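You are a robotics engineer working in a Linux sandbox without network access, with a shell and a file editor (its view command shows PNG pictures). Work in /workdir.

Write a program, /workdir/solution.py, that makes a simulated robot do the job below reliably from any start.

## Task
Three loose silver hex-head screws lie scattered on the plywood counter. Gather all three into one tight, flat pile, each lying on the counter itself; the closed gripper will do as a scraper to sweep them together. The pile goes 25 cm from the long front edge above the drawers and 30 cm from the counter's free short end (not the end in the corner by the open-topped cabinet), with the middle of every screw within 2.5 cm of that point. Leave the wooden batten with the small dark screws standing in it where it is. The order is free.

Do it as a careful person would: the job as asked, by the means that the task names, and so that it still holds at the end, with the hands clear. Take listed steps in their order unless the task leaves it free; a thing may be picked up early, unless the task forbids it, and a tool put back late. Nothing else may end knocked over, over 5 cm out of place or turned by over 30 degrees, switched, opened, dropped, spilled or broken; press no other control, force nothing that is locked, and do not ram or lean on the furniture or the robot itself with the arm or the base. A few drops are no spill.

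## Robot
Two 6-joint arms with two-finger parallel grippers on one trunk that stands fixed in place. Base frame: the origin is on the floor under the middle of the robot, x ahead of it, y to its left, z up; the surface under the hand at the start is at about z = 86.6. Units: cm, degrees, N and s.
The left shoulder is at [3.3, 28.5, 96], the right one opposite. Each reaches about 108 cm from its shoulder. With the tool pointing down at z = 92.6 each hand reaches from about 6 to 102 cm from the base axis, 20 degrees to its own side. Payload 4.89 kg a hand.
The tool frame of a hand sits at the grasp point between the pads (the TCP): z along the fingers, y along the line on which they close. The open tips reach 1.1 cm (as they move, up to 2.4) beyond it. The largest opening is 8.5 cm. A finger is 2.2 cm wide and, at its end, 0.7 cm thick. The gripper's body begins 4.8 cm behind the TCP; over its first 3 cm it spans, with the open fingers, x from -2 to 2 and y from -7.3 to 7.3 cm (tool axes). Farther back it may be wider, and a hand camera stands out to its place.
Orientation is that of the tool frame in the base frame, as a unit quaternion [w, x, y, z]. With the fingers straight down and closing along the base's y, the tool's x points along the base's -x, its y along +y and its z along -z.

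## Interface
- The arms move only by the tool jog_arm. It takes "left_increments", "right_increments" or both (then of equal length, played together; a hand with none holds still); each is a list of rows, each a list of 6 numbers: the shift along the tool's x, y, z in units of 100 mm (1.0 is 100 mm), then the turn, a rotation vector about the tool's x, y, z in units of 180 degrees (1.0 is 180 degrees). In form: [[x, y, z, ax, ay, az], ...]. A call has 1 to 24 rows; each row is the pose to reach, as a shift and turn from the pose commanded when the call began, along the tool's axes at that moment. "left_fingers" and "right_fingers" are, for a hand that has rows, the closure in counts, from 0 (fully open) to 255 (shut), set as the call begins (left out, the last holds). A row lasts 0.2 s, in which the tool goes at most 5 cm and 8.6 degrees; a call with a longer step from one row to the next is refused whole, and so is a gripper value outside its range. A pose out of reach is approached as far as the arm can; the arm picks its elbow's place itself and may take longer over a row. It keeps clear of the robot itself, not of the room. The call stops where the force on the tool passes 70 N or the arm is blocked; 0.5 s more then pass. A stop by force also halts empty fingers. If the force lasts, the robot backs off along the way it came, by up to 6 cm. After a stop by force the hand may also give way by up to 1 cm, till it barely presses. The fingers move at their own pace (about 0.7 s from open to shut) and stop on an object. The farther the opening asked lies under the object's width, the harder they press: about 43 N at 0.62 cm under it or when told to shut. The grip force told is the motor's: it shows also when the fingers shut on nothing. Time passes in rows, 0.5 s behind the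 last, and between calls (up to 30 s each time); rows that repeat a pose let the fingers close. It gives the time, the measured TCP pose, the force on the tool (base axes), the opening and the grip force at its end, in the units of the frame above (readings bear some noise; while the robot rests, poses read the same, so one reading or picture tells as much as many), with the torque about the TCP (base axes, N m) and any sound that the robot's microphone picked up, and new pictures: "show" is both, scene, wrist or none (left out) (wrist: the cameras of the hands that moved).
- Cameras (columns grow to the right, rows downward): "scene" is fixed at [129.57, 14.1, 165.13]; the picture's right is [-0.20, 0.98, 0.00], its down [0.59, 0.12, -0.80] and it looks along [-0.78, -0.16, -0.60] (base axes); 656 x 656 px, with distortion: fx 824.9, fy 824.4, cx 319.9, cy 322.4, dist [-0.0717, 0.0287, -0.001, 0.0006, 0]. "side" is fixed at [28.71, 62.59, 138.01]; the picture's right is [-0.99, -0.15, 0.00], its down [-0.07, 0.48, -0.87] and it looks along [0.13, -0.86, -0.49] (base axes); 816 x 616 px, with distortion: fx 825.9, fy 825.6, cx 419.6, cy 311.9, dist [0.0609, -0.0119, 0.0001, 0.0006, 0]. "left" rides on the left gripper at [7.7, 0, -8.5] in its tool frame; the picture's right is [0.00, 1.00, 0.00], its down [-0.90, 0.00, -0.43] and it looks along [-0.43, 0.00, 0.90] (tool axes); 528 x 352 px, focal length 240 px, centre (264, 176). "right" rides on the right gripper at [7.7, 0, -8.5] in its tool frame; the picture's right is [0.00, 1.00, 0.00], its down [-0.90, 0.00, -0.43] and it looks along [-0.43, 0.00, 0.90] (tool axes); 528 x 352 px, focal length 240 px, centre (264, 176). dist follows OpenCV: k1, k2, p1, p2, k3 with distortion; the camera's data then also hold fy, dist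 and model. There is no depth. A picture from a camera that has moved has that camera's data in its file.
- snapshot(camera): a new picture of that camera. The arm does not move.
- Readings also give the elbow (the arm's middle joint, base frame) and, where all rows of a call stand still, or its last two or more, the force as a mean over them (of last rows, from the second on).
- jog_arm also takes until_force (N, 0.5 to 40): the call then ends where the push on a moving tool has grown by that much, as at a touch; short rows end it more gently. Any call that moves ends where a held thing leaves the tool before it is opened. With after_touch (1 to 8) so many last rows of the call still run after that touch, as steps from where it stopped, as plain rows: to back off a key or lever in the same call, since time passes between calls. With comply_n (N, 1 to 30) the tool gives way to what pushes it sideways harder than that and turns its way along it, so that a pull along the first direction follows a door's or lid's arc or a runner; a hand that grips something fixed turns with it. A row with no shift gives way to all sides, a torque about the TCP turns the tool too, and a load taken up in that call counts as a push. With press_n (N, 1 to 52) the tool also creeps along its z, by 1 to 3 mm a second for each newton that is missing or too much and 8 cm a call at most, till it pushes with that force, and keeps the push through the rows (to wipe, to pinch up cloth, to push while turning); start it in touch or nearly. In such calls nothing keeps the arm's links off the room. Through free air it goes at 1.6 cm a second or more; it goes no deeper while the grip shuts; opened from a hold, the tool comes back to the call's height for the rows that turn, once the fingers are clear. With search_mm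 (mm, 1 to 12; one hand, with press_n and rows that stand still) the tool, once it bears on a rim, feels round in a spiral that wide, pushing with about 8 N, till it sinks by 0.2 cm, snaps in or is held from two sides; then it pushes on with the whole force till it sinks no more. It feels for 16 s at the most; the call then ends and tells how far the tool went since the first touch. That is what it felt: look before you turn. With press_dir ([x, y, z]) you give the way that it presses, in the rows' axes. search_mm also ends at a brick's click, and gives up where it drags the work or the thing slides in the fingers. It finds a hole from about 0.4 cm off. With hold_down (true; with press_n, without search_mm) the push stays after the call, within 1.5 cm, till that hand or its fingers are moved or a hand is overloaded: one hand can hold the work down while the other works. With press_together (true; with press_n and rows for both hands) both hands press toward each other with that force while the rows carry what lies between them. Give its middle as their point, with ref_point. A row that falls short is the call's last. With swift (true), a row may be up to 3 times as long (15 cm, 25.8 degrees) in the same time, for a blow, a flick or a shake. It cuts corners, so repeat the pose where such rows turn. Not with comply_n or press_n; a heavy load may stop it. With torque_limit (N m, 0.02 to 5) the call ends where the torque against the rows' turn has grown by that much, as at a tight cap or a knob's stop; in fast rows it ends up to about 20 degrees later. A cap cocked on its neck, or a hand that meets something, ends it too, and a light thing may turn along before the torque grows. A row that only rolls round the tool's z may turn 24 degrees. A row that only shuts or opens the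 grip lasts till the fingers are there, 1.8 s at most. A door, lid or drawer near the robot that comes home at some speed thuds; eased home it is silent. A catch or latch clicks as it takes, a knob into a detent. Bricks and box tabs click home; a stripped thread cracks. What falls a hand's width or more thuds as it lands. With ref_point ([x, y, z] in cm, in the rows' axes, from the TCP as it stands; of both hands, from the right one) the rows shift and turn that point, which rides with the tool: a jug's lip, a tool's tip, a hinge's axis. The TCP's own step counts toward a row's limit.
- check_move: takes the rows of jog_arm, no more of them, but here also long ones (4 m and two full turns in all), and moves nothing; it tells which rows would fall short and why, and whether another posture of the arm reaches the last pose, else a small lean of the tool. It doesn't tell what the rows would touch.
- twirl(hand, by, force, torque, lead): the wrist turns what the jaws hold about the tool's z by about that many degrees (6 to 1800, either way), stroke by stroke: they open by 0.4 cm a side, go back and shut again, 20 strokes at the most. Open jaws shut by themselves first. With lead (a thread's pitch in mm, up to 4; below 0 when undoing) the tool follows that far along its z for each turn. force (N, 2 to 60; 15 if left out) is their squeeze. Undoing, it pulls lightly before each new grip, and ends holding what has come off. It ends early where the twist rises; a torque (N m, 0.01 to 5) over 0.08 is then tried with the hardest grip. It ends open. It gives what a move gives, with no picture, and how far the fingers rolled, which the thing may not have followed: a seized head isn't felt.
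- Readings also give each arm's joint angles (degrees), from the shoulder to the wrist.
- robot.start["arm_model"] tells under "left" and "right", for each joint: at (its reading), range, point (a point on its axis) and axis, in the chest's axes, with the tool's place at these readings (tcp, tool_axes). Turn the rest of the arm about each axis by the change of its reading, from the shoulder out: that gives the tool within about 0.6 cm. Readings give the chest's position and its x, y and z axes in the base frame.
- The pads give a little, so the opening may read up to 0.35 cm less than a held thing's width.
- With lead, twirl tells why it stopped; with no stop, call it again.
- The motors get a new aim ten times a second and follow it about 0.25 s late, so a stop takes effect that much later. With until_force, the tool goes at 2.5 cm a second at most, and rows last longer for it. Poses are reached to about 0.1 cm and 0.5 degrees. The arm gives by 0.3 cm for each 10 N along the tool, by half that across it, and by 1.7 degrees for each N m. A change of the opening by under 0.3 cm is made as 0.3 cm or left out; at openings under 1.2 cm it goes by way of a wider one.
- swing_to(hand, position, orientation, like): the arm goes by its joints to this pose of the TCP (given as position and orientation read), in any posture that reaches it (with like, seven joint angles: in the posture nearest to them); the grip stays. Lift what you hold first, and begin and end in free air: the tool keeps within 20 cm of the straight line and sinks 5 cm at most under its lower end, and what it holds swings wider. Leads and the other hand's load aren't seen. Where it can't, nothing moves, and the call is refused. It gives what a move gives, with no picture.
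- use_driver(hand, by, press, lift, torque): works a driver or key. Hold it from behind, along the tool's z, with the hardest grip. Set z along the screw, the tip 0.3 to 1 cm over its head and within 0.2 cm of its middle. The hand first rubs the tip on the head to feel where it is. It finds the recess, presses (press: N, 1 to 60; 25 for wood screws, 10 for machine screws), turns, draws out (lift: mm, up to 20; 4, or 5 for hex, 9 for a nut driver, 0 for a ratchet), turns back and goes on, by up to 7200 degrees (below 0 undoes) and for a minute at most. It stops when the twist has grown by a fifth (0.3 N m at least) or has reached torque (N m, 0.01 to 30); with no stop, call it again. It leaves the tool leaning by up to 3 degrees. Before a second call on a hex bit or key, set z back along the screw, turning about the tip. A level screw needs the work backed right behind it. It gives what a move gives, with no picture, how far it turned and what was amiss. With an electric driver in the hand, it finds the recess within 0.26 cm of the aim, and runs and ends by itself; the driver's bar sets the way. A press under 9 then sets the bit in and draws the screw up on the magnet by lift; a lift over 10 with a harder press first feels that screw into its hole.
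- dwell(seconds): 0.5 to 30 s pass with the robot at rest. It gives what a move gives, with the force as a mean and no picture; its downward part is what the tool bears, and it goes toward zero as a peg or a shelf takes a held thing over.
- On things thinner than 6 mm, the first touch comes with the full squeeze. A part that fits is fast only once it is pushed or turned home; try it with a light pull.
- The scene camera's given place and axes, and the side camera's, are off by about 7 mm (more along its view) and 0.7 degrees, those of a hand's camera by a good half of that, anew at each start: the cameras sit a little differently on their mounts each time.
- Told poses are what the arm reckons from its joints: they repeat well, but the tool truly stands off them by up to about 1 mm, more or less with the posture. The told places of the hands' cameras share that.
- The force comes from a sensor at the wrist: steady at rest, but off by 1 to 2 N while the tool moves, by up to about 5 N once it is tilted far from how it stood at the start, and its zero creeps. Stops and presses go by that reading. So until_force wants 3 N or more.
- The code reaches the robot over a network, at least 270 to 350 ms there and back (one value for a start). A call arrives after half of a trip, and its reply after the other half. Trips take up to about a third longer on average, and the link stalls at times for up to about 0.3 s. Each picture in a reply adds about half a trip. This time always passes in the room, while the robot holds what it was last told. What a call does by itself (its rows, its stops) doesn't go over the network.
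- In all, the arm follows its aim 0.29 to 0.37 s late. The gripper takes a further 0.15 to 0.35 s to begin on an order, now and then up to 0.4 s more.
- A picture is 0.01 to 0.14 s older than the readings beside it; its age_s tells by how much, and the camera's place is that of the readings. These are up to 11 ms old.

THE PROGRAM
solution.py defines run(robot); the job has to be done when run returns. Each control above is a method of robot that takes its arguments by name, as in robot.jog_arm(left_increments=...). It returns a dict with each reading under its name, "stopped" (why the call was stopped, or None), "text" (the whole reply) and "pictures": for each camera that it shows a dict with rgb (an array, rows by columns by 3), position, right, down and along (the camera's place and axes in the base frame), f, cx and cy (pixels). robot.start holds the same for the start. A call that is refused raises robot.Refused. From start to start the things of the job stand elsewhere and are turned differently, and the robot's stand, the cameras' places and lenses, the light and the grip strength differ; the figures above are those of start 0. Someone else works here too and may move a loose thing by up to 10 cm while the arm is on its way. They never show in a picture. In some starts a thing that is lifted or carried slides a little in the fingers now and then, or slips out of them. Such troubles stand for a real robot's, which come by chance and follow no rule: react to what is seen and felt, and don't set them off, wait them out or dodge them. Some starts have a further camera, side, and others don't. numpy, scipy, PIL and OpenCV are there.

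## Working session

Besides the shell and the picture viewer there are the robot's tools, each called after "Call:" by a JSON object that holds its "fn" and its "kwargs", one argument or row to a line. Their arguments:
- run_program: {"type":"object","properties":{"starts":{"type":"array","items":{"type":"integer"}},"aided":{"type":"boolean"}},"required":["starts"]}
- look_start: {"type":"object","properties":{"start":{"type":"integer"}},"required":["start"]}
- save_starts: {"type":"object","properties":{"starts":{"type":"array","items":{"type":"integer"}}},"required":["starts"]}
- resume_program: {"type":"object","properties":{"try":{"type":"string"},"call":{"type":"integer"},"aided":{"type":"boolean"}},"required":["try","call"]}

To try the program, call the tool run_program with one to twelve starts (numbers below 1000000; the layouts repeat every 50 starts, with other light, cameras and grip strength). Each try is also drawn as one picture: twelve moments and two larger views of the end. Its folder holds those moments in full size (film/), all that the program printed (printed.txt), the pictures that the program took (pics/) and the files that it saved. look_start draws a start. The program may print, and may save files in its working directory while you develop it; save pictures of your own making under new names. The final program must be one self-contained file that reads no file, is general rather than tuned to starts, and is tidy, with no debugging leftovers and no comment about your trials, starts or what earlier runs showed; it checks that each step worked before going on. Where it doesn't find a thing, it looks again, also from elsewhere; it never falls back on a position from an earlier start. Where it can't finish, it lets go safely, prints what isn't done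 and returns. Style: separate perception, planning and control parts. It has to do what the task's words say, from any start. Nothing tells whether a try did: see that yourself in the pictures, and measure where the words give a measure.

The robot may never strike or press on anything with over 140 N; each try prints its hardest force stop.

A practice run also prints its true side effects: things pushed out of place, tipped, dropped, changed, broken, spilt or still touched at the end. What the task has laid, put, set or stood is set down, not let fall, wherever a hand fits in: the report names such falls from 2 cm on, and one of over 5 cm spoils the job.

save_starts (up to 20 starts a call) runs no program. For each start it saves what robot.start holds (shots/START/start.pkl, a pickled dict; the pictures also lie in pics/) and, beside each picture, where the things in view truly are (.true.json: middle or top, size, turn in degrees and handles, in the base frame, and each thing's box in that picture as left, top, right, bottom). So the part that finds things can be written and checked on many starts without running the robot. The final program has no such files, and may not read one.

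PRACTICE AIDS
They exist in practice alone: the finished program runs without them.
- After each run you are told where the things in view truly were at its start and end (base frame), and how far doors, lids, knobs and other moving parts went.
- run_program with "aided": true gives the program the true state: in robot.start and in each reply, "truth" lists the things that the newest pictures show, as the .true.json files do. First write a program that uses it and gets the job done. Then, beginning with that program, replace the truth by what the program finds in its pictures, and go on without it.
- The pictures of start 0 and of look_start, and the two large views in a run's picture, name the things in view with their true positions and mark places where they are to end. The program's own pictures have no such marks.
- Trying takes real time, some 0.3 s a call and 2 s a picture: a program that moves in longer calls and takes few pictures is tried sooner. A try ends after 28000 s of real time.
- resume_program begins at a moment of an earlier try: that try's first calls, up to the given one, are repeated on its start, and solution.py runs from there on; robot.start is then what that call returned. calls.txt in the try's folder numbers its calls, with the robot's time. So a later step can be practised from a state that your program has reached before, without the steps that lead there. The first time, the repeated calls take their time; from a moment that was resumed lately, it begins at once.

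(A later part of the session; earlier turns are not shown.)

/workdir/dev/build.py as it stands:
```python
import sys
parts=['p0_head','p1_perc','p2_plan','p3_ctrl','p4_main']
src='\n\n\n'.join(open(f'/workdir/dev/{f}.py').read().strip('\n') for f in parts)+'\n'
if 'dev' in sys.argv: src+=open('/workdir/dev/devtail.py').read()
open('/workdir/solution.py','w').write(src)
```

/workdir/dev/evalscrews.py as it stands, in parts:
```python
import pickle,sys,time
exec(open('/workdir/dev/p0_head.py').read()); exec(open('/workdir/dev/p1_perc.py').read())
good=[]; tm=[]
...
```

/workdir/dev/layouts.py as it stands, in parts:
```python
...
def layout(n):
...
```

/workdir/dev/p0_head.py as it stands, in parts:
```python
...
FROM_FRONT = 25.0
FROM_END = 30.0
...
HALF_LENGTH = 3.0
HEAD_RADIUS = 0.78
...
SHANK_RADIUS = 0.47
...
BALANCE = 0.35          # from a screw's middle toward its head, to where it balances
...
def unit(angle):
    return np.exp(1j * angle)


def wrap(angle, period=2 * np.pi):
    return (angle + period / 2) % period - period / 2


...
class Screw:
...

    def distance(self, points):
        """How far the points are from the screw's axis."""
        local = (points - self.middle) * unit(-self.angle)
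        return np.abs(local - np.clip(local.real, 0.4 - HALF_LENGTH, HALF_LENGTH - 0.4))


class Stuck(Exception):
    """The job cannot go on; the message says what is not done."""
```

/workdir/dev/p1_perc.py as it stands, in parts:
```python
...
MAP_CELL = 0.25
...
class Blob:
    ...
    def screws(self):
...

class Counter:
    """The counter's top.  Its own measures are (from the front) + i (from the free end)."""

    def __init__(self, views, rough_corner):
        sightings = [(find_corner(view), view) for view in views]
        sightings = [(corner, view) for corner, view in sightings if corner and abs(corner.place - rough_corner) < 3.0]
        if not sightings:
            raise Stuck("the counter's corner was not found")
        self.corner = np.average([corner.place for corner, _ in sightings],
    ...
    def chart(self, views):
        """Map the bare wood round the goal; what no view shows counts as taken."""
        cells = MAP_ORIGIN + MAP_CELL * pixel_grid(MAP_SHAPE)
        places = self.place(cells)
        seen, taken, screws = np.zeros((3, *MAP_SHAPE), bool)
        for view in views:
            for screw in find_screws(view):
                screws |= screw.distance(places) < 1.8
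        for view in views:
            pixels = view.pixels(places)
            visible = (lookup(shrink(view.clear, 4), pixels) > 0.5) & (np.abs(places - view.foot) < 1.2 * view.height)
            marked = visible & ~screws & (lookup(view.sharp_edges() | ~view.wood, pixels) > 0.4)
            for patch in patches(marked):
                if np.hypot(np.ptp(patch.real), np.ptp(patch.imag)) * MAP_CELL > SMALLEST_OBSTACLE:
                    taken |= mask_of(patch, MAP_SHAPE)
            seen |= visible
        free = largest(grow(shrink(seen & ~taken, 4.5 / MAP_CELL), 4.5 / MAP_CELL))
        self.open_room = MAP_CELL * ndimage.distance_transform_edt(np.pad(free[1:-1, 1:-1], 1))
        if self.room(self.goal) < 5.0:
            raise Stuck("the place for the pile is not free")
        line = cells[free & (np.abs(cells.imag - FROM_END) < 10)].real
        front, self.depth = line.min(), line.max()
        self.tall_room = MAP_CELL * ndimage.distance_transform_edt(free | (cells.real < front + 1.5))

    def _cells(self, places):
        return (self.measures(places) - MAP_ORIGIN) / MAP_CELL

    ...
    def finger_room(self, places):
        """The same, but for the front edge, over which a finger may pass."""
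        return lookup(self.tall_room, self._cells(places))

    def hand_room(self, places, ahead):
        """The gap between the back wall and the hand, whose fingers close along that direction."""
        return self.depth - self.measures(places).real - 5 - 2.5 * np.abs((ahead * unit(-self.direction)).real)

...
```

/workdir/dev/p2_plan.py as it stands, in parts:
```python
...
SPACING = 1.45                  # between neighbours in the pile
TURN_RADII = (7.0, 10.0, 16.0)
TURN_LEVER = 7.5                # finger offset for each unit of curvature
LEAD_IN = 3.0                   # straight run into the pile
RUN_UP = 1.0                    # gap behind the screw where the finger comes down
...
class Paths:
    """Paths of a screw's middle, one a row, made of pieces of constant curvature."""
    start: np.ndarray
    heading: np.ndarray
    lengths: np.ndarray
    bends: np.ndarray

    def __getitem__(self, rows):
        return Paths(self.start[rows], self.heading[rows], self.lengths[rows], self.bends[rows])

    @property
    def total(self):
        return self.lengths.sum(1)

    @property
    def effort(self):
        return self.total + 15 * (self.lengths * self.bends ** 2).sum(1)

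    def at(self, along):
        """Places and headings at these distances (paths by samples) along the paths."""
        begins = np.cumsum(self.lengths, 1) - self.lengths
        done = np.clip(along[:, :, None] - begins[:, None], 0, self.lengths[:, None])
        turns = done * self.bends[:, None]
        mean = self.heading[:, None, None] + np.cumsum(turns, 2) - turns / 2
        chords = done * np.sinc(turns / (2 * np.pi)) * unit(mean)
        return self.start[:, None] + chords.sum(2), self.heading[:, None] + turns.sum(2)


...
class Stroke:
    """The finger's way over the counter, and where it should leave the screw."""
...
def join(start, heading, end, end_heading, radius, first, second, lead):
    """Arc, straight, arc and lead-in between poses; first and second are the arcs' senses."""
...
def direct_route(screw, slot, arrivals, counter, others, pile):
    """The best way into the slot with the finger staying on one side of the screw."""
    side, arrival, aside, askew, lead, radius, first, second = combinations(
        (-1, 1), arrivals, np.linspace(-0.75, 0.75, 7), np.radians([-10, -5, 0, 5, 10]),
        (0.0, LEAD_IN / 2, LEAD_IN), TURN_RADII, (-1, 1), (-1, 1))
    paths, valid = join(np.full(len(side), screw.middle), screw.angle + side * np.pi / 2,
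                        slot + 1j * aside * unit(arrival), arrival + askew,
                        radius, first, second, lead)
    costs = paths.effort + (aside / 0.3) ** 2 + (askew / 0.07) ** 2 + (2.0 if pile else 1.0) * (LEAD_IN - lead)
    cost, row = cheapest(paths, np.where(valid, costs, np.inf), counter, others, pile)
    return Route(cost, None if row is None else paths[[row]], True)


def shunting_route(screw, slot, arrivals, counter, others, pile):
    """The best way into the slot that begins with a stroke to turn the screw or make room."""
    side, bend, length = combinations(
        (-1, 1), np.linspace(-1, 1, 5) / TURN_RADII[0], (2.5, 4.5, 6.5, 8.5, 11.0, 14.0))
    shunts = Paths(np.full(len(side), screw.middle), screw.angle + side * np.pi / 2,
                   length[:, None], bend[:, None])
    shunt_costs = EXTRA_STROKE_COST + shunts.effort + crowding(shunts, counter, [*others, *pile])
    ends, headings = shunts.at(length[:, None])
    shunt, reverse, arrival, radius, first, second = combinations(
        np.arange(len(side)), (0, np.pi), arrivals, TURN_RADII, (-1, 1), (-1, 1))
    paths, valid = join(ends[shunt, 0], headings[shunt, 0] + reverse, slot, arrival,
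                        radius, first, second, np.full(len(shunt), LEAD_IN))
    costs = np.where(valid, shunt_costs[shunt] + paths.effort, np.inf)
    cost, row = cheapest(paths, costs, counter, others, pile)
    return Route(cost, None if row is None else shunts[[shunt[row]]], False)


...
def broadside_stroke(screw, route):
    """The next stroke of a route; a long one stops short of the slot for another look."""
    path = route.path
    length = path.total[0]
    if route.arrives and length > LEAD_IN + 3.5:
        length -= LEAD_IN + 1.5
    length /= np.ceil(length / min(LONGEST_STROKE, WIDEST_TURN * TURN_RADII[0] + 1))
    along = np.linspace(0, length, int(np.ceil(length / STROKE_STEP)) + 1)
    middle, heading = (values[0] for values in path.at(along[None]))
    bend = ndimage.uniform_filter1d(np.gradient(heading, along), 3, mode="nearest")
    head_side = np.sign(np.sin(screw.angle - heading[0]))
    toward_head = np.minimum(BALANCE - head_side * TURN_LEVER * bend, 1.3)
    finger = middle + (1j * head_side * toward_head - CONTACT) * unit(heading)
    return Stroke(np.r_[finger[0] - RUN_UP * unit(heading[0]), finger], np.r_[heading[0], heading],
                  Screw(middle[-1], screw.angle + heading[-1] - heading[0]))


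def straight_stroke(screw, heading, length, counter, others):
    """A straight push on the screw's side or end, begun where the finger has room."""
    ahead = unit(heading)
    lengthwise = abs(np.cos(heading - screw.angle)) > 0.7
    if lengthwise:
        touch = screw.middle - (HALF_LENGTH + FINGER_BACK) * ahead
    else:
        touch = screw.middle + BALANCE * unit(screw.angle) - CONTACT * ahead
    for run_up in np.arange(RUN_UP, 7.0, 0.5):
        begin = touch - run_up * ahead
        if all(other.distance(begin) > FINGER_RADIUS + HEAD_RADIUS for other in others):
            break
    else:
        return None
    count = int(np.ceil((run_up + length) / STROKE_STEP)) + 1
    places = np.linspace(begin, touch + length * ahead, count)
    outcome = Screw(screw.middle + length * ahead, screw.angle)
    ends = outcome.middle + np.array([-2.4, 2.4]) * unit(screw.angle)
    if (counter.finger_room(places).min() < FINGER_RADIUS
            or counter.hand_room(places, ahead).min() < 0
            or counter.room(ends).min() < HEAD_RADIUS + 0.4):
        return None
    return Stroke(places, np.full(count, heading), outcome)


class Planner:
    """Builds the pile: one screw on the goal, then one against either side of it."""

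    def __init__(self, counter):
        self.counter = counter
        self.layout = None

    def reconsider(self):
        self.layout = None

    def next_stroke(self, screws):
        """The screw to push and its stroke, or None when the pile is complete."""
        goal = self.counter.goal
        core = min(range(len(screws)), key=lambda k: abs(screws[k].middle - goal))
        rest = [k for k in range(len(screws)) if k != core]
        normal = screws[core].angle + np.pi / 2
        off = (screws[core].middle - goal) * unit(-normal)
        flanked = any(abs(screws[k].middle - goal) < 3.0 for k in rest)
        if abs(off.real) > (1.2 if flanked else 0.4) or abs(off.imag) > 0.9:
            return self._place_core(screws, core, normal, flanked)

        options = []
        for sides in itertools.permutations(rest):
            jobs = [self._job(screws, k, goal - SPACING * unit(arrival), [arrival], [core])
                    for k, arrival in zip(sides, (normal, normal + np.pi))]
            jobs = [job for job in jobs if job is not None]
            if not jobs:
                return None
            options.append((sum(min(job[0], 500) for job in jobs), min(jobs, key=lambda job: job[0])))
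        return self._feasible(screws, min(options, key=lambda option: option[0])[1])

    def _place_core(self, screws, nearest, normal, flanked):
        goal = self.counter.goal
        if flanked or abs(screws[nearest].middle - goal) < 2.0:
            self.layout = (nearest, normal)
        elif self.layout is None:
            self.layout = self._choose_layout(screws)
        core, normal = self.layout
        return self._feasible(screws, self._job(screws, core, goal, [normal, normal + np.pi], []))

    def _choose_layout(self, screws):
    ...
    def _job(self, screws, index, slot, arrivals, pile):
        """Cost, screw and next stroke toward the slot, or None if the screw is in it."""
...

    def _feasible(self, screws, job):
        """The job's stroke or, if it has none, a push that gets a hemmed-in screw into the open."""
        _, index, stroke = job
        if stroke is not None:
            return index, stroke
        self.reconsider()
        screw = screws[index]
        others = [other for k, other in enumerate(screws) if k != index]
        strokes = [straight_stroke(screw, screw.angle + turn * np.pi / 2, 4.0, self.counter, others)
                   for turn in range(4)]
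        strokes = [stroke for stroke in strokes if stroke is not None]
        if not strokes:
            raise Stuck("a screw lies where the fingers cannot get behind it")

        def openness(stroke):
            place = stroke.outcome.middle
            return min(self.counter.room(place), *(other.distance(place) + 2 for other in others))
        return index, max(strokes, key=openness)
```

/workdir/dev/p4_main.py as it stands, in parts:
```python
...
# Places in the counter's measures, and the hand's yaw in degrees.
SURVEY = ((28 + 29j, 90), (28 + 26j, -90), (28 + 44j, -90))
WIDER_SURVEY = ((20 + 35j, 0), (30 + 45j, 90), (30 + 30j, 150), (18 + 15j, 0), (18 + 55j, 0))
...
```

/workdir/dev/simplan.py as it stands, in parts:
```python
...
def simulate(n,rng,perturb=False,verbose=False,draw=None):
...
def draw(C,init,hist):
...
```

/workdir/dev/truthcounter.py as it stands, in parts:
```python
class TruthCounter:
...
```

Call:
{"fn": "run_program", "kwargs": {
  "starts": [9,0],
  "aided": true
}}

```text
start 9: the program ran to its end; ended at 331 s after 93 calls; force stops 0; side effects: none; picture: runs/012_start9/film.png
truly, at the start (base frame, cm): lag screw middle [37.0, -14.9, 87.3], turned 110.0 degrees; lag screw middle [38.2, 7.1, 87.3], turned 110.0 degrees; lag screw middle [63.8, -4.5, 87.3], turned 110.0 degrees; first cleat screw middle [55.8, 15.5, 92.2], slid to 0.0 (shut 0.0, open 1.8); second cleat screw middle [55.3, 25.5, 92.2], slid to 0.0 (shut 0.0, open 1.8); cabinet cleat middle [55.0, 30.5, 88.5], turned 93.0 degrees; third cleat screw middle [54.7, 35.5, 92.2], slid to 0.0 (shut 0.0, open 1.8); end cabinet drawer middle [47.7, -2.0, 74.4], slid to 0.0 (shut 0.0, open 42.0)
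truly, at the end (base frame, cm): lag screw middle [37.6, -12.8, 87.3], turned 93.0 degrees; lag screw middle [38.7, 8.5, 87.3], turned 89.0 degrees; lag screw middle [64.9, -2.5, 87.3], turned 95.0 degrees; first cleat screw middle [55.8, 15.5, 92.2], slid to 0.0 (shut 0.0, open 1.8); second cleat screw middle [55.3, 25.5, 92.2], slid to 0.0 (shut 0.0, open 1.8); end cabinet drawer middle [47.7, -2.0, 74.4], slid to 0.0 (shut 0.0, open 42.0); third cleat screw middle [54.7, 35.5, 92.2], slid to 0.0 (shut 0.0, open 1.8); cabinet cleat middle [55.0, 30.5, 88.5], turned 93.0 degrees; knob cabinet top drawer middle [47.9, 54.0, 75.6], slid to 0.0 (shut 0.0, open 42.0)
truly, parts that move: first cleat screw slides from 0 (shut) to 18 (open) mm: 0 at the start, 0 to 0 on the way, 0 at the end; second cleat screw slides from 0 (shut) to 18 (open) mm: 0 at the start, 0 to 0 on the way, 0 at the end; third cleat screw slides from 0 (shut) to 18 (open) mm: 0 at the start, 0 to 0 on the way, 0 at the end; end cabinet drawer slides from 0 (shut) to 420 (open) mm: 0 at the start, 0 to 0 on the way, 0 at the end; knob cabinet top drawer slides from 0 (shut) to 420 (open) mm: 0 at the start, 0 to 0 on the way, 0 at the end
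A lever 7.5 lag 5 off -0.31
A lever 15 lag -7 off -2.39
A lever 12 lag 1 off -1.18
A lever 7.5 lag 8 off -0.34
A lever 15 lag -19 off -3.26
A lever 12 lag 3 off -1.34
B lever 12 lag 1 off -1.21
B lever 7.5 lag 13 off 0.08
B lever 15 lag -9 off -2.34
B lever 12 lag 4 off -1.19
B lever 7.5 lag 4 off -0.40
B lever 15 lag 1 off -2.13
C lever 15 lag -18 off -2.92
C lever 12 lag 3 off -1.14
C lever 7.5 lag 1 off -0.54
C lever 15 lag -11 off -2.90
C lever 12 lag 2 off -1.10
C lever 7.5 lag 8 off -0.32

start 0: the program ran to its end; ended at 325 s after 93 calls; force stops 0; side effects: none; picture: runs/012_start0/film.png
truly, at the start (base frame, cm): lag screw middle [38.8, -8.6, 87.3], turned 110.0 degrees; lag screw middle [39.2, 8.4, 87.3], turned 110.0 degrees; lag screw middle [65.6, -2.9, 87.3], turned 110.0 degrees; first cleat screw middle [55.8, 16.2, 92.2], slid to 0.0 (shut 0.0, open 1.8); second cleat screw middle [55.3, 26.2, 92.2], slid to 0.0 (shut 0.0, open 1.8); cabinet cleat middle [55.0, 31.2, 88.5], turned 93.0 degrees; third cleat screw middle [54.7, 36.2, 92.2], slid to 0.0 (shut 0.0, open 1.8); fourth cleat screw middle [54.2, 46.2, 92.2], slid to 0.0 (shut 0.0, open 1.8); hammer middle [94.0, 15.0, 104.6], turned 92.0 degrees; end cabinet drawer middle [47.7, -2.0, 74.4], slid to 0.0 (shut 0.0, open 42.0)
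truly, at the end (base frame, cm): lag screw middle [39.1, -9.4, 87.3], turned 94.0 degrees; lag screw middle [39.5, 11.1, 87.3], turned 89.0 degrees; lag screw middle [65.8, -3.6, 87.3], turned 112.0 degrees; first cleat screw middle [55.8, 16.2, 92.2], slid to 0.0 (shut 0.0, open 1.8); fourth cleat screw middle [54.2, 46.2, 92.2], slid to 0.0 (shut 0.0, open 1.8); end cabinet drawer middle [47.7, -2.0, 74.4], slid to 0.0 (shut 0.0, open 42.0); second cleat screw middle [55.3, 26.2, 92.2], slid to 0.0 (shut 0.0, open 1.8); third cleat screw middle [54.7, 36.2, 92.2], slid to 0.0 (shut 0.0, open 1.8); cabinet cleat middle [55.0, 31.2, 88.5], turned 93.0 degrees; hammer middle [94.0, 15.0, 104.6], turned 92.0 degrees
truly, parts that move: first cleat screw slides from 0 (shut) to 18 (open) mm: 0 at the start, 0 to 0 on the way, 0 at the end; second cleat screw slides from 0 (shut) to 18 (open) mm: 0 at the start, 0 to 0 on the way, 0 at the end; third cleat screw slides from 0 (shut) to 18 (open) mm: 0 at the start, 0 to 0 on the way, 0 at the end; fourth cleat screw slides from 0 (shut) to 18 (open) mm: 0 at the start, 0 to 0 on the way, 0 at the end; end cabinet drawer slides from 0 (shut) to 420 (open) mm: 0 at the start, 0 to 0 on the way, 0 at the end; knob cabinet top drawer slides from 0 (shut) to 420 (open) mm: 0 at the start, 0 to 0 on the way, 0 at the end
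A lever 7.5 lag 19 off 0.58
A lever 15 lag 4 off -1.69
A lever 12 lag 1 off -1.13
A lever 7.5 lag 28 off 0.65
A lever 15 lag -0 off -1.70
A lever 12 lag 4 off -1.17
B lever 12 lag 1 off -1.16
B lever 7.5 lag 7 off -0.33
B lever 15 lag -19 off -3.34
B lever 12 lag 4 off -1.26
B lever 7.5 lag 3 off -0.42
B lever 15 lag -5 off -2.20
C lever 15 lag 2 off -1.64
C lever 12 lag 2 off -1.26
C lever 7.5 lag 7 off -0.20
C lever 15 lag -2 off -1.91
C lever 12 lag 1 off -1.35
C lever 7.5 lag 8 off -0.36
```

```bash
cd /workdir && python3 - <<'E'
s=open('dev/p2_plan.py').read()
s=s.replace("TURN_LEVER = 7.5                # finger offset for each unit of curvature\n","LEVER_TO_HEAD = 11.7            # finger offset for each unit of curvature, by the side turned to\nLEVER_TO_TIP = 7.5\n")
s=s.replace("""    toward_head = np.minimum(BALANCE - head_side * TURN_LEVER * bend, 1.3)
""","""    lever = np.where(head_side * bend > 0, LEVER_TO_HEAD, LEVER_TO_TIP)
    toward_head = np.minimum(BALANCE - head_side * lever * bend, 1.3)
""")
open('dev/p2_plan.py','w').write(s)
s=open('dev/p4_main.py').read()
s=s.replace("((28 + 29j, 90),","((28 + 25j, 90),")
open('dev/p4_main.py','w').write(s)
E
python3 dev/build.py dev; cat dev/simplan.py
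```

```text
import sys,time
src=''.join(open(f'/workdir/dev/{f}.py').read() for f in('p0_head','p2_plan','truthcounter','layouts'))
exec(src)
def simulate(n,rng,perturb=False,verbose=False,draw=None):
    g,c,S=layout(n); C=TruthCounter(g,c,np.radians(93)); screws=[Screw(s,np.radians(290)) for s in S]
    if perturb:
        for k in rng.permutation(3)[:1]:
            for _ in range(200):
                s=Screw(S[k]+rng.uniform(3,10)*unit(rng.uniform(0,7)),np.radians(290)+(rng.uniform(-3.2,3.2) if rng.random()<.5 else 0))
                body=s.middle+np.linspace(-3,3,7)*unit(s.angle)
                if C.room(body).min()>1.8 and all(o.distance(body).min()>2 for j,o in enumerate(screws) if j!=k): screws[k]=s; break
    P=Planner(C); L=0; t0=time.time(); hist=[]; init=list(screws)
    try:
      for it in range(40):
        job=P.next_stroke(screws)
        if job is None: break
        k,st=job; o=st.outcome; l=np.abs(np.diff(st.places)).sum(); L+=l
        turn=o.angle-screws[k].angle
        e=(rng.normal(0,0.08)+1j*rng.normal(0,0.05+0.03*l))*unit(st.headings[-1])
        screws[k]=Screw(o.middle+e,o.angle+np.radians(rng.normal(0,2.5))-0.05*turn); hist.append((k,st,screws[k]))
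        if verbose: print(k,np.round(screws[k].middle-g,1),round(np.degrees(screws[k].angle)),round(l,1))
    except Stuck as e: it=-1
    return it,L,max(abs(s.middle-g) for s in screws),time.time()-t0,(C,init,hist)
def draw(C,init,hist):
    im=np.full((400,400,3),255,np.uint8); f=lambda p:(int(200-(p-C.goal).imag*7),int(230-(p-C.goal).real*7))
    Y,X=np.meshgrid(np.arange(400),np.arange(400)); p=C.goal+(230-X)/7+1j*(200-Y)/7
    im[C.room(p)<=0]=180
    for k,st,s in hist:
        cv2.polylines(im,[np.array([f(p) for p in st.places])],False,[(255,0,0),(0,160,0),(0,0,255)][k])
    for s in init+[h[2] for h in hist]:
        cv2.line(im,f(s.middle-3*unit(s.angle)),f(s.middle+3*unit(s.angle)),(0,0,0),1); cv2.circle(im,f(s.middle+2.7*unit(s.angle)),2,(0,0,0),-1)
    return im
if __name__=='__main__':
    pert=int(sys.argv[1]); rng=np.random.default_rng(int(sys.argv[2])); ims=[]; out=[]
    for n in range(40):
        r=simulate(n,rng,pert); out.append('%d:(%d %.0f %.2f %.1fs)'%(n,*r[:4])); im=draw(*r[4]); cv2.putText(im,str(n),(5,20),0,.6,0); ims.append((r[0] if r[0]>=0 else 99,im))
    print(' '.join(out))
    ims=[i for _,i in sorted(ims,key=lambda a:-a[0])]; ims=ims[:8]+ims[20:24]
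    cv2.imwrite('/workdir/dev/g.png',np.vstack([np.hstack(ims[i:i+4]) for i in (0,4,8)]))
```

```bash
cd /workdir && (timeout 550 python3 dev/simplan.py 1 1 > /tmp/s1.txt; cp dev/g.png dev/z.png) & cd /workdir && sleep 1 && timeout 550 python3 - <<'E'
import sys; sys.argv=['x']; __name__='m'
exec(open('/workdir/dev/simplan.py').read())
rng=np.random.default_rng(2); o=[]
for n in range(40):
    r=simulate(n,rng,1); o.append('%d:(%d %.0f %.2f %.0fs)'%(n,*r[:4]))
print(*o)
E
wait; cat /tmp/s1.txt
```

```text
0:(9 76 1.62 1s) 1:(10 80 1.53 1s) 2:(9 73 1.46 1s) 3:(9 77 1.59 1s) 4:(9 87 1.60 1s) 5:(8 68 1.47 1s) 6:(10 98 1.60 1s) 7:(8 71 1.56 1s) 8:(9 83 1.52 1s) 9:(9 85 1.69 1s) 10:(11 96 1.48 1s) 11:(8 63 1.58 1s) 12:(9 84 1.45 1s) 13:(13 107 1.67 1s) 14:(8 79 1.47 1s) 15:(11 103 1.51 1s) 16:(11 99 1.51 1s) 17:(8 67 1.44 1s) 18:(9 72 1.54 1s) 19:(10 94 1.58 1s) 20:(12 110 1.66 1s) 21:(10 80 1.52 1s) 22:(10 95 1.53 1s) 23:(8 78 1.67 1s) 24:(11 90 1.47 1s) 25:(10 88 1.49 1s) 26:(11 93 1.49 1s) 27:(12 96 1.67 1s) 28:(10 87 1.56 1s) 29:(8 71 1.55 1s) 30:(11 96 1.67 1s) 31:(9 85 1.55 1s) 32:(9 84 1.66 1s) 33:(8 65 1.63 1s) 34:(9 83 1.63 1s) 35:(10 78 1.52 1s) 36:(11 90 1.52 1s) 37:(9 85 1.40 1s) 38:(10 88 1.62 1s) 39:(10 87 1.39 1s)
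0:(9 72 1.51 0.6s) 1:(13 111 1.55 0.8s) 2:(12 117 1.57 0.6s) 3:(13 124 1.46 0.5s) 4:(9 80 1.44 0.6s) 5:(9 72 1.55 0.5s) 6:(8 82 1.64 0.5s) 7:(11 99 1.59 0.5s) 8:(7 67 1.53 0.5s) 9:(16 154 1.47 0.6s) 10:(8 70 1.64 0.5s) 11:(9 75 1.58 0.6s) 12:(9 91 1.56 0.5s) 13:(9 74 1.44 0.6s) 14:(8 69 1.54 0.5s) 15:(9 78 1.63 0.5s) 16:(11 99 1.45 0.6s) 17:(8 72 1.53 0.5s) 18:(10 80 1.62 0.6s) 19:(9 79 1.71 0.5s) 20:(13 110 1.55 0.6s) 21:(9 81 1.81 0.6s) 22:(10 101 1.56 0.6s) 23:(9 79 1.61 0.5s) 24:(9 81 1.54 0.6s) 25:(10 86 1.60 0.6s) 26:(9 72 1.58 0.6s) 27:(11 102 1.52 1.0s) 28:(7 62 1.66 0.5s) 29:(20 176 1.48 0.6s) 30:(7 63 1.46 0.5s) 31:(10 87 1.57 0.5s) 32:(14 142 1.52 0.6s) 33:(10 83 1.65 0.6s) 34:(9 81 1.46 0.6s) 35:(10 78 1.47 0.6s) 36:(9 72 1.43 0.6s) 37:(9 81 1.59 0.6s) 38:(9 78 1.54 0.6s) 39:(9 75 1.57 0.6s)
```

View /workdir/dev/z.png

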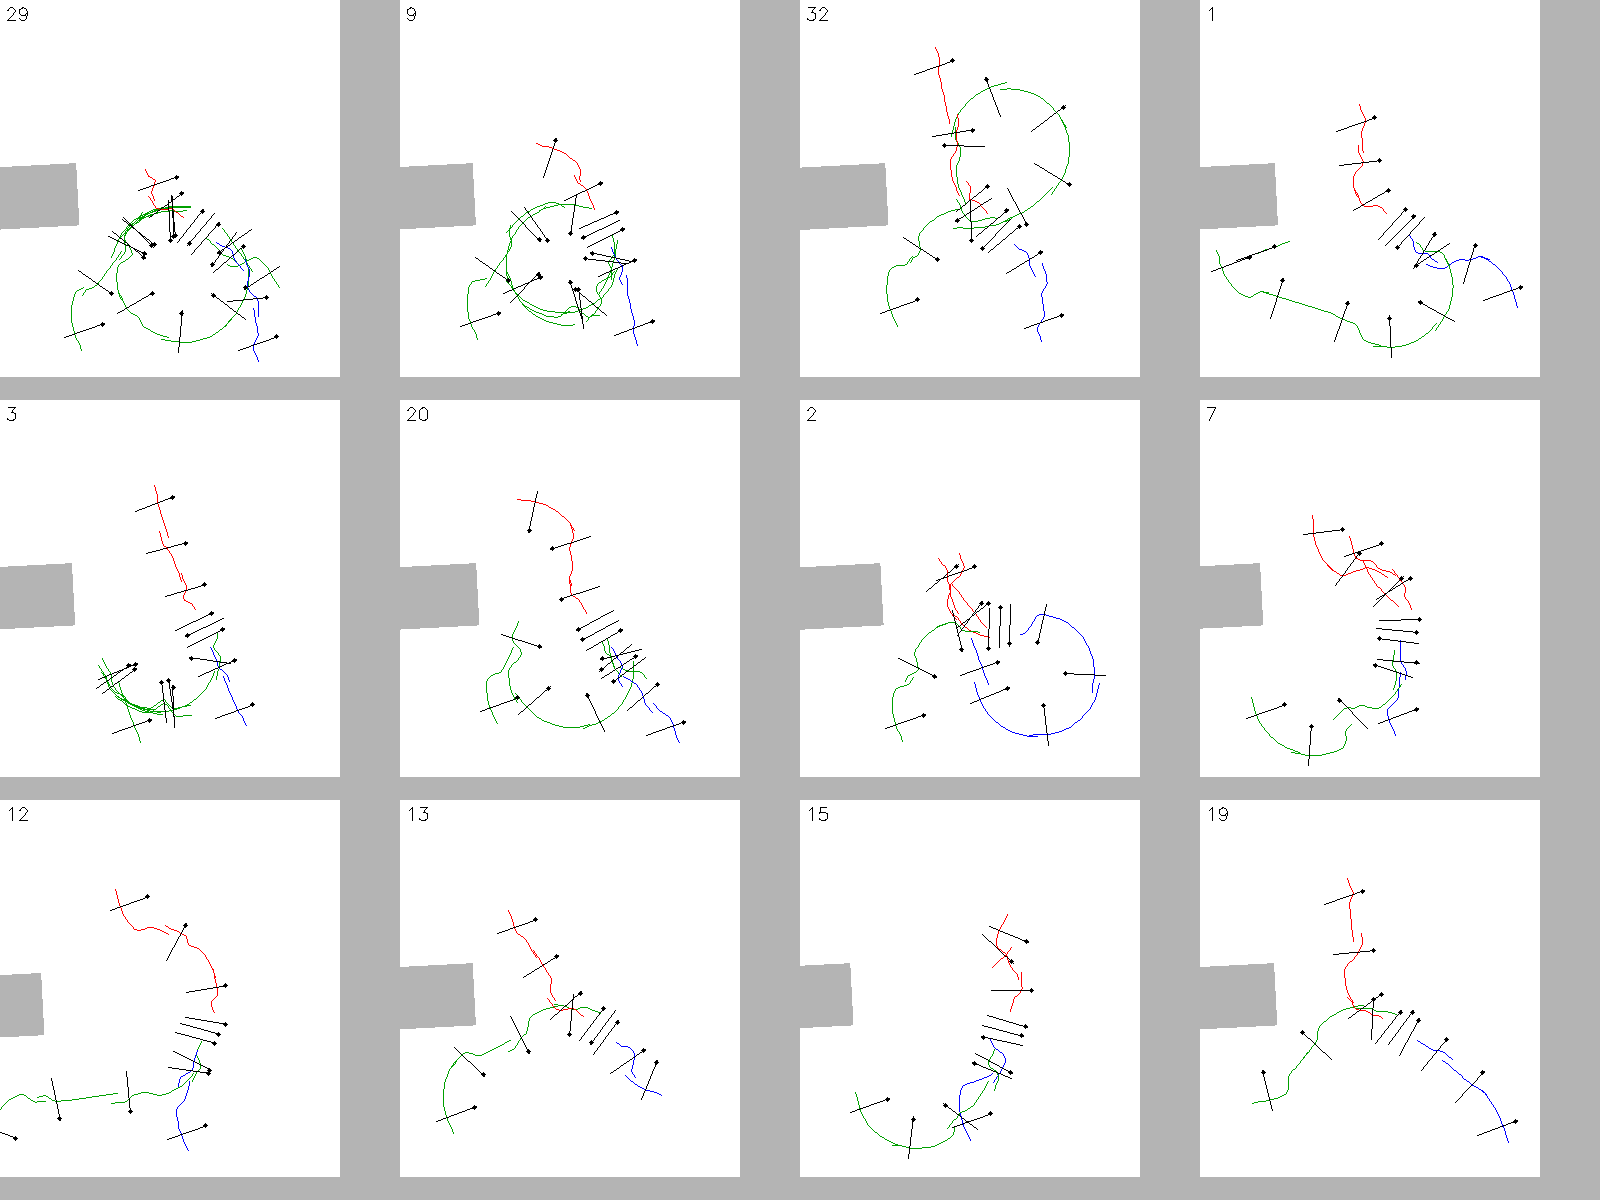

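```bash
cd /workdir && cat > dev/variants.py <<'E'
import sys,time,multiprocessing as mp,os
os.environ['OMP_NUM_THREADS']='1'; os.environ['OPENBLAS_NUM_THREADS']='1'
base=open('/workdir/dev/simplan.py').read().replace("if __name__=='__main__':","if 0:")
def V(*reps):
    return reps
slack=("np.arange(len(side)), (0, np.pi), arrivals, TURN_RADII,","np.arange(len(side)), (0, np.pi), arrivals, TURN_RADII[1:],")
old="    costs = paths.effort + (aside / 0.3) ** 2 + (askew / 0.07) ** 2 + (2.0 if pile else 1.0) * (LEAD_IN - lead)\n"
def comp(k,r): return (old,f"""    compromise = (aside / 0.3) ** 2 + (askew / 0.07) ** 2 + (2.0 if pile else 1.0) * (LEAD_IN - lead)
    compromise += {r} * (radius == TURN_RADII[0]) * np.minimum(paths.lengths[:,2],8)
    costs = paths.effort + compromise * ({k[0]} + paths.total / {k[1]})
""")
rad=("TURN_RADII = (7.0, 10.0, 16.0)","TURN_RADII = (7.0, 9.0, 13.0)")
VAR={'v0':V(),'v1':V(slack),'v2':V(slack,comp((0.3,12),0)),'v3':V(slack,comp((0.3,12),0.25)),'v4':V(slack,comp((0.3,12),0.25),rad),'v5':V(slack,comp((0.2,8),0.15),rad)}
def work(name):
    src=base
    code=''.join(open(f'/workdir/dev/{f}.py').read() for f in('p0_head','p2_plan','truthcounter','layouts'))
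    for a,b in VAR[name]:
        assert a in code,a; code=code.replace(a,b)
    G={'__name__':'__main__'}; exec(src.replace('exec(src)','exec(CODE)'),dict_:={**G,'CODE':code}); np=dict_['np']
    R=np.array([dict_['simulate'](n%40,np.random.default_rng(n),n>=40)[:3] for n in range(160)])
    return '%s plain %.2f max %d | moved %.2f p95 %d max %d stuck %d | L %.0f dist %.2f max %.2f'%(name,R[:40,0].mean(),R[:40,0].max(),R[40:,0].mean(),np.percentile(R[40:,0],95),R[40:,0].max(),(R[:,0]<0).sum(),R[:,1].mean(),R[:,2].mean(),R[:,2].max())
if __name__=='__main__':
    with mp.Pool(2) as p:
        for r in p.imap(work,list(VAR)): print(r,flush=True)
E
timeout 570 python3 dev/variants.py
```

```text
v0 plain 9.57 max 15 | moved 9.56 p95 12 max 19 stuck 0 | L 84 dist 1.54 max 1.73
v1 plain 9.85 max 15 | moved 9.62 p95 12 max 16 stuck 0 | L 84 dist 1.54 max 1.73
v2 plain 9.75 max 16 | moved 9.53 p95 12 max 17 stuck 0 | L 83 dist 1.54 max 1.75
v3 plain 9.55 max 16 | moved 9.62 p95 12 max 17 stuck 0 | L 83 dist 1.54 max 1.75
v4 plain 9.45 max 13 | moved 9.54 p95 12 max 15 stuck 0 | L 82 dist 1.55 max 1.75
v5 plain 9.40 max 12 | moved 9.59 p95 11 max 14 stuck 0 | L 83 dist 1.55 max 1.75
```

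```bash
cd /workdir && python3 - <<'E'
s=open('dev/p2_plan.py').read()
s=s.replace("arrivals, TURN_RADII, (-1, 1), (-1, 1))\n    paths, valid = join(ends","arrivals, TURN_RADII[1:], (-1, 1), (-1, 1))\n    paths, valid = join(ends")
s=s.replace("TURN_RADII = (7.0, 10.0, 16.0)","TURN_RADII = (7.0, 9.0, 13.0)")
s=s.replace("    costs = paths.effort + (aside / 0.3) ** 2 + (askew / 0.07) ** 2 + (2.0 if pile else 1.0) * (LEAD_IN - lead)\n",
"""    # Slack is kept for later corrections: using it up costs more the farther off the slot is.
    slack_used = ((aside / 0.3) ** 2 + (askew / 0.07) ** 2 + (2.0 if pile else 1.0) * (LEAD_IN - lead)
                  + 0.15 * (radius == TURN_RADII[0]) * np.minimum(paths.lengths[:, 2], 8))
    costs = paths.effort + slack_used * (0.2 + paths.total / 8)
""")
open('dev/p2_plan.py','w').write(s)
E
cat > dev/stress.py <<'E'
import sys,time,multiprocessing as mp,os
os.environ['OMP_NUM_THREADS']='1'; os.environ['OPENBLAS_NUM_THREADS']='1'
exec(open('/workdir/dev/simplan.py').read().replace("if __name__=='__main__':","if 0:"))
class Tight(TruthCounter):
    def batten(s,p): return np.maximum(TruthCounter.batten(s,p)-1.2,0)
    def room(s,p): return np.maximum(np.minimum(s.finger_room(p),np.asarray(p).real-(s.goal.real-20.4)),0)
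    def finger_room(s,p): p=np.asarray(p); return np.maximum(np.minimum(np.minimum(s.batten(p),p.imag-(s.goal.imag-19.4)),s.goal.real+36-p.real),0)
def body(s): return s.middle+np.linspace(-2.6,2.6,9)*unit(s.angle)
def settle(screws,k,ahead):
    for _ in range(60):
        hit=False
        for i in range(3):
            for j in range(3):
                if i!=j and j!=k and ((screws[j].middle-screws[i].middle)/ahead).real>0 and screws[j].distance(body(screws[i])).min()<1.1:
                    screws[j]=Screw(screws[j].middle+0.08*ahead,screws[j].angle+0.1*wrap(screws[i].angle-screws[j].angle,np.pi)*(abs(wrap(screws[i].angle-screws[j].angle,np.pi))<0.6)); hit=True
        if not hit: break
def one(seed):
    rng=np.random.default_rng(seed); g,c,S=layout(seed%40); C=Tight(g,c,np.radians(93)); T=TruthCounter(g,c,np.radians(93)); screws=[Screw(s,np.radians(290)) for s in S]
    mode=MODE if MODE>=0 else seed%4; k=rng.integers(3)
    def ok(s,k): return T.room(body(s)).min()>1.0 and all(o.distance(body(s)).min()>1.3 for j,o in enumerate(screws) if j!=k)
    if mode<2:
        for _ in range(3000):
            k=rng.integers(3); s=Screw(S[k]+rng.uniform(3,10)*unit(rng.uniform(0,7)),np.radians(290)+(rng.uniform(-3.2,3.2) if rng.random()<.5 else 0))
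            if ok(s,k) and (T.room(body(s)).min()<3 if mode==0 else min(o.distance(body(s)).min() for j,o in enumerate(screws) if j!=k)<4): screws[k]=s; break
    else:
        for k in range(3):
            for _ in range(300):
                s=Screw(g+rng.uniform(0,5 if mode==2 else 11)*unit(rng.uniform(0,7)),rng.uniform(-3.2,3.2))
                if ok(s,k): screws[k]=s; break
    P=Planner(C); hist=[]; init=list(screws); note=''
    try:
      for it in range(41):
        job=P.next_stroke(screws)
        if job is None: break
        k,st=job; o=st.outcome; l=np.abs(np.diff(st.places)).sum(); turn=o.angle-screws[k].angle
        e=(rng.normal(0,0.08)+1j*rng.normal(0,0.05+0.03*l))*unit(st.headings[-1])
        screws[k]=Screw(o.middle+e,o.angle+np.radians(rng.normal(0,2.5))-0.03*turn); settle(screws,k,unit(st.headings[-1])); hist.append((k,st,screws[k]))
        if T.room(screws[k].middle)<0.3: note='OFF'
    except Stuck as e: it=-1
    im=draw(T,init,hist); cv2.putText(im,f'{seed} m{mode} {it}',(5,20),0,.6,0)
    return seed,mode,it,max(abs(s.middle-g) for s in screws),note,im
MODE=int(sys.argv[3]) if len(sys.argv)>3 else -1
if __name__=='__main__':
    with mp.Pool(2) as p: R=p.map(one,range(int(sys.argv[1]),int(sys.argv[2])))
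    for m in range(4):
        r=[x for x in R if x[1]==m]
        if r: print(m,'mean %.1f'%np.mean([x[2] for x in r if x[2]>=0]),'maxd %.2f'%max(x[3] for x in r if 0<=x[2]<40),[(x[0],x[2],x[4]) for x in r if x[2]<0 or x[2]>18 or x[4]])
    ims=[x[5] for x in sorted(R,key=lambda x:-(x[2]%100))][:12]
    cv2.imwrite('/workdir/dev/g.png',np.vstack([np.hstack(ims[i:i+4]) for i in (0,4,8)]))
E
timeout 570 python3 dev/stress.py 0 320
```

```text
0 mean 10.1 maxd 1.79 [(108, -1, ''), (140, 21, ''), (144, -1, ''), (152, -1, ''), (156, -1, ''), (188, -1, ''), (300, 23, ''), (312, -1, ''), (316, -1, '')]
1 mean 9.4 maxd 1.77 []
2 mean 12.6 maxd 1.77 [(62, 40, ''), (82, 19, ''), (86, 40, ''), (134, 40, ''), (138, 40, ''), (150, 40, ''), (206, 22, ''), (214, 19, '')]
3 mean 12.0 maxd 1.74 [(11, 40, ''), (203, 19, ''), (291, 40, '')]
```

View /workdir/dev/g.png

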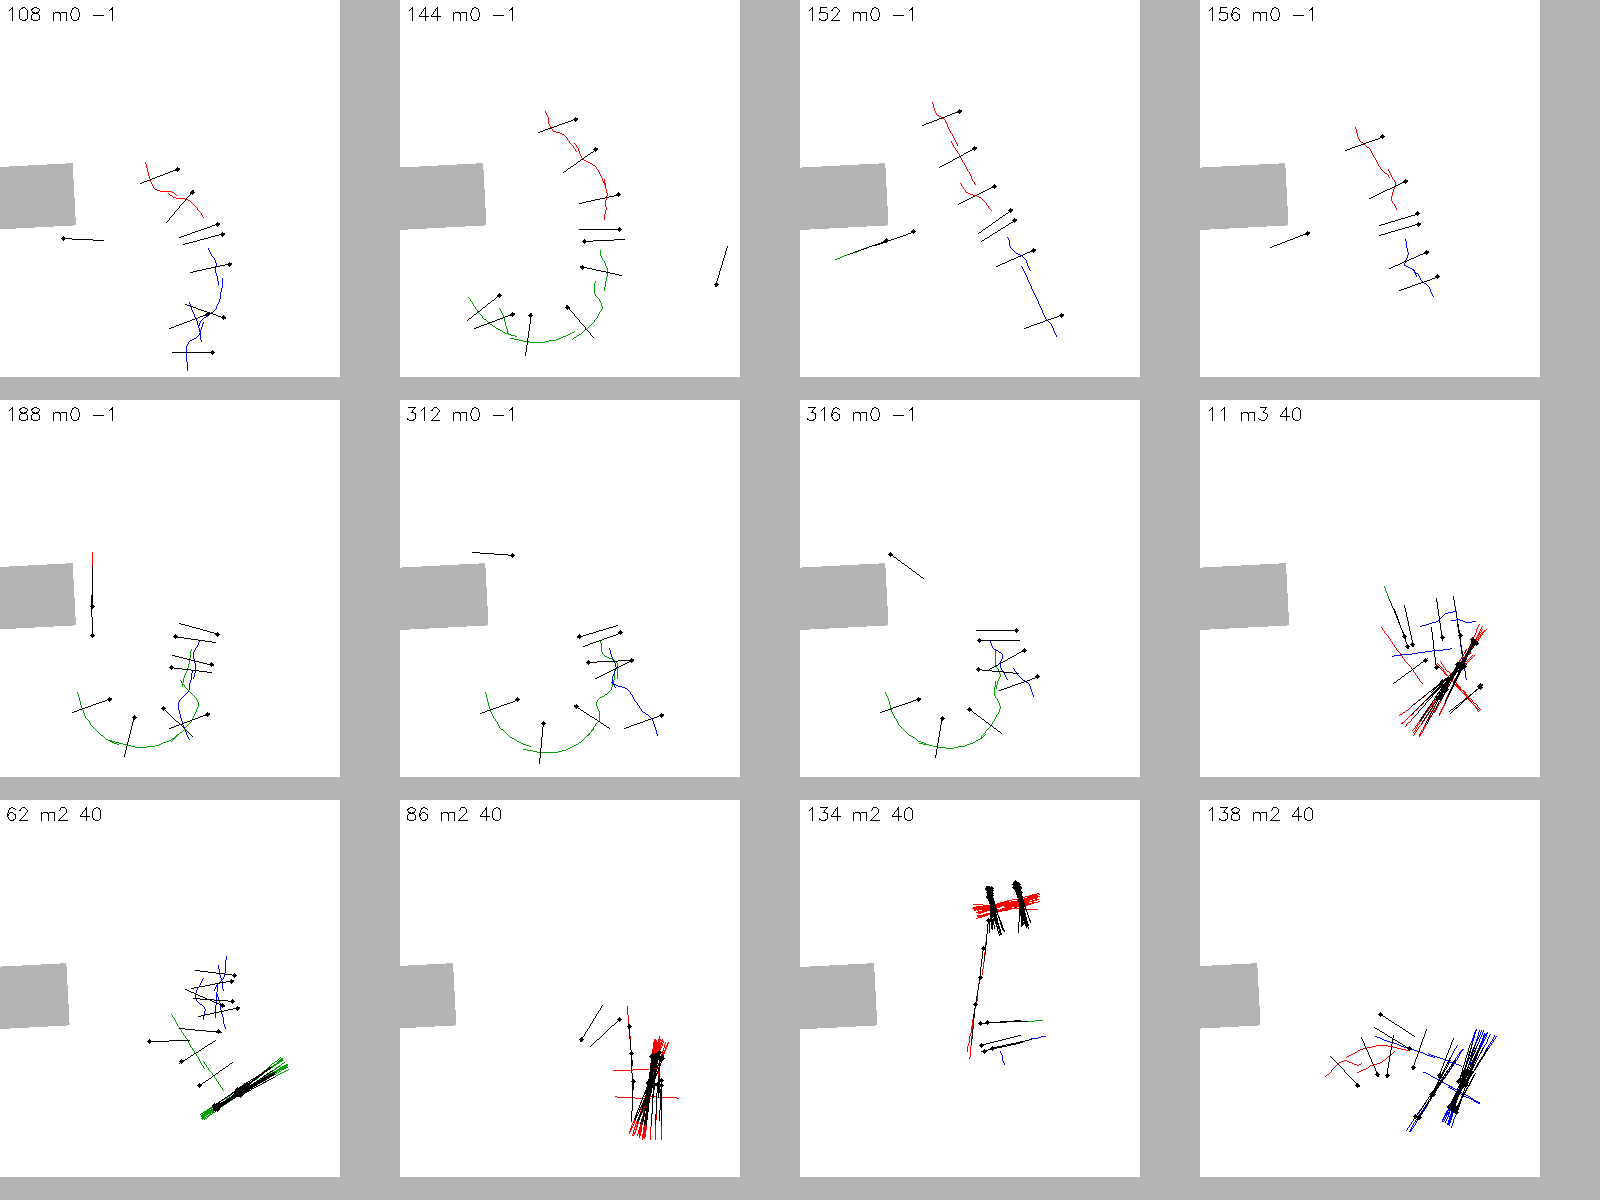

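```bash
cd /workdir && python3 - <<'E'
s=open('dev/p0_head.py').read()
s=s.replace('''    def distance(self, points):''','''    @property
    def body(self):
        """Points along the screw's axis."""
        return self.middle + np.linspace(0.4 - HALF_LENGTH, HALF_LENGTH - 0.4, 7) * unit(self.angle)

    def distance(self, points):''')
open('dev/p0_head.py','w').write(s)

s=open('dev/p2_plan.py').read()
a=s.index("    ends = outcome.middle + np.array([-2.4, 2.4])"); b=s.index("    return Stroke(places, np.full(count, heading), outcome)")
s=s[:a]+"""    least_room = min(counter.room(screw.body).min() - 0.2, HEAD_RADIUS + 0.4)
    if (counter.finger_room(places).min() < 0.5
            or counter.hand_room(places, ahead).min() < 0
            or counter.room(outcome.body).min() < least_room):
        return None
"""+s[b:]
s=s.replace('''class Planner:''','''def confinement(screw, counter, others):
    """How much a screw is hemmed in, in the pile's way or far from it."""
    gaps = [counter.room(screw.body), np.abs(screw.body - counter.goal) / 2]
    gaps += [other.distance(screw.body) for other in others]
    return np.exp(-np.array(gaps) / 3).mean(1).sum() + 0.005 * abs(screw.middle - counter.goal)


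def freeing_stroke(screws, loose, counter):
    """The screw and straight push that best get one of the loose screws into the open."""
    options = []
    for index, quarter, length in itertools.product(loose, range(4), (2.5, 4.0, 6.0)):
        screw, others = screws[index], screws[:index] + screws[index + 1:]
        stroke = straight_stroke(screw, screw.angle + quarter * np.pi / 2, length, counter, others)
        if stroke is None:
            continue
        swept = np.linspace(screw.body, stroke.outcome.body, 7)[1:]
        collides = any(other.distance(swept).min() < 2 * SHANK_RADIUS for other in others)
        gain = confinement(screw, counter, others) - confinement(stroke.outcome, counter, others)
        options.append((gain - 0.5 * collides, index, stroke))
    if not options:
        raise Stuck("a screw lies where the fingers cannot get behind it")
    return max(options, key=lambda option: option[0])[1:]


class Planner:''')
s=s[:s.index("    def _feasible(")]
s+='''    def _feasible(self, screws, job, loose):
        """The job's screw and stroke or, if it has no route, a push that makes room."""
        _, index, stroke = job
        if stroke is not None:
            return index, stroke
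        self.reconsider()
        return freeing_stroke(screws, loose, self.counter)
'''
s=s.replace("""            options.append((sum(min(job[0], 500) for job in jobs), min(jobs, key=lambda job: job[0])))
        return self._feasible(screws, min(options, key=lambda option: option[0])[1])
""","""            options.append(sorted(jobs, key=lambda job: job[0]))
        jobs = min(options, key=lambda jobs: sum(min(job[0], 500) for job in jobs))
        return self._feasible(screws, jobs[0], [job[1] for job in jobs])
""")
s=s.replace("""        return self._feasible(screws, self._job(screws, core, goal, [normal, normal + np.pi], []))
""","""        job = self._job(screws, core, goal, [normal, normal + np.pi], [])
        return self._feasible(screws, job, range(len(screws)))
""")
open('dev/p2_plan.py','w').write(s)

s=open('dev/p1_perc.py').read()
a=s.index("        self.open_room = MAP_CELL * ndimage"); b=s.index("    def _cells(")
s=s[:a]+'''        self.open_room = signed_distance(free)
        if self.room(self.goal) < 5.0:
            raise Stuck("the place for the pile is not free")
        across = cells[free & (np.abs(cells.imag - FROM_END) < 10)].real
        along = cells[free & (np.abs(cells.real - FROM_FRONT) < 10)].imag
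        self.depth = across.max()
        self.tall_room = signed_distance(free | (cells.real < across.min() + 1.5) | (cells.imag < along.min() + 1.5))

'''+s[b:]
s=s.replace('"""The same, but for the front edge, over which a finger may pass."""','"""The same, but for the front and the free end, over which a finger may pass."""')
s=s.replace('''class Counter:''','''def signed_distance(free):
    """How far each cell of the map lies within the free ones; below 0 outside them."""
    return MAP_CELL * (ndimage.distance_transform_edt(free) - ndimage.distance_transform_edt(~free))


class Counter:''')
open('dev/p1_perc.py','w').write(s)

s=open('dev/stress.py').read()
a=s.index("class Tight"); b=s.index("def body")
s=s[:a]+'''class Tight(TruthCounter):
    def batten(s,p):
        l=(np.asarray(p)-s.cleat)*unit(-s.yaw); a=np.abs(l.real)-23; b=np.abs(l.imag)-4.45
        return np.hypot(np.maximum(a,0),np.maximum(b,0))+np.minimum(np.maximum(a,b),0)-1.0
    def room(s,p): p=np.asarray(p); return np.minimum(np.minimum(s.finger_room(p),p.real-(s.goal.real-20.4)),p.imag-(s.goal.imag-19.4))
    def finger_room(s,p): p=np.asarray(p); return np.minimum(s.batten(p),s.goal.real+36-p.real)
'''+s[b:]
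s=s.replace("mode=MODE if MODE>=0 else seed%4","mode=MODE if MODE>=0 else (seed//40+seed)%5").replace("for m in range(4)","for m in range(5)")
s=s.replace("    else:\n        for k in range(3):","    elif mode==4:\n        k=int(np.argmax([z.real for z in S])); screws[k]=Screw(S[k]+10*unit(rng.uniform(-.7,.7)),np.radians(290)+(rng.uniform(-3.2,3.2) if rng.random()<.5 else 0))\n    else:\n        for k in range(3):")
open('dev/stress.py','w').write(s)
E
timeout 570 python3 dev/stress.py 0 400
```

```text
0 mean 10.1 maxd 1.79 [(35, -1, '')]
1 mean 9.8 maxd 1.73 [(362, 19, '')]
2 mean 13.1 maxd 1.80 [(2, 24, ''), (17, 40, ''), (27, 29, ''), (71, 40, ''), (115, 40, ''), (134, 40, ''), (193, 40, ''), (398, 40, '')]
3 mean 11.4 maxd 1.72 [(125, 40, ''), (291, 40, ''), (306, 20, '')]
4 mean 10.3 maxd 1.74 [(19, -1, ''), (107, -1, ''), (180, -1, ''), (219, -1, ''), (307, -1, '')]
```

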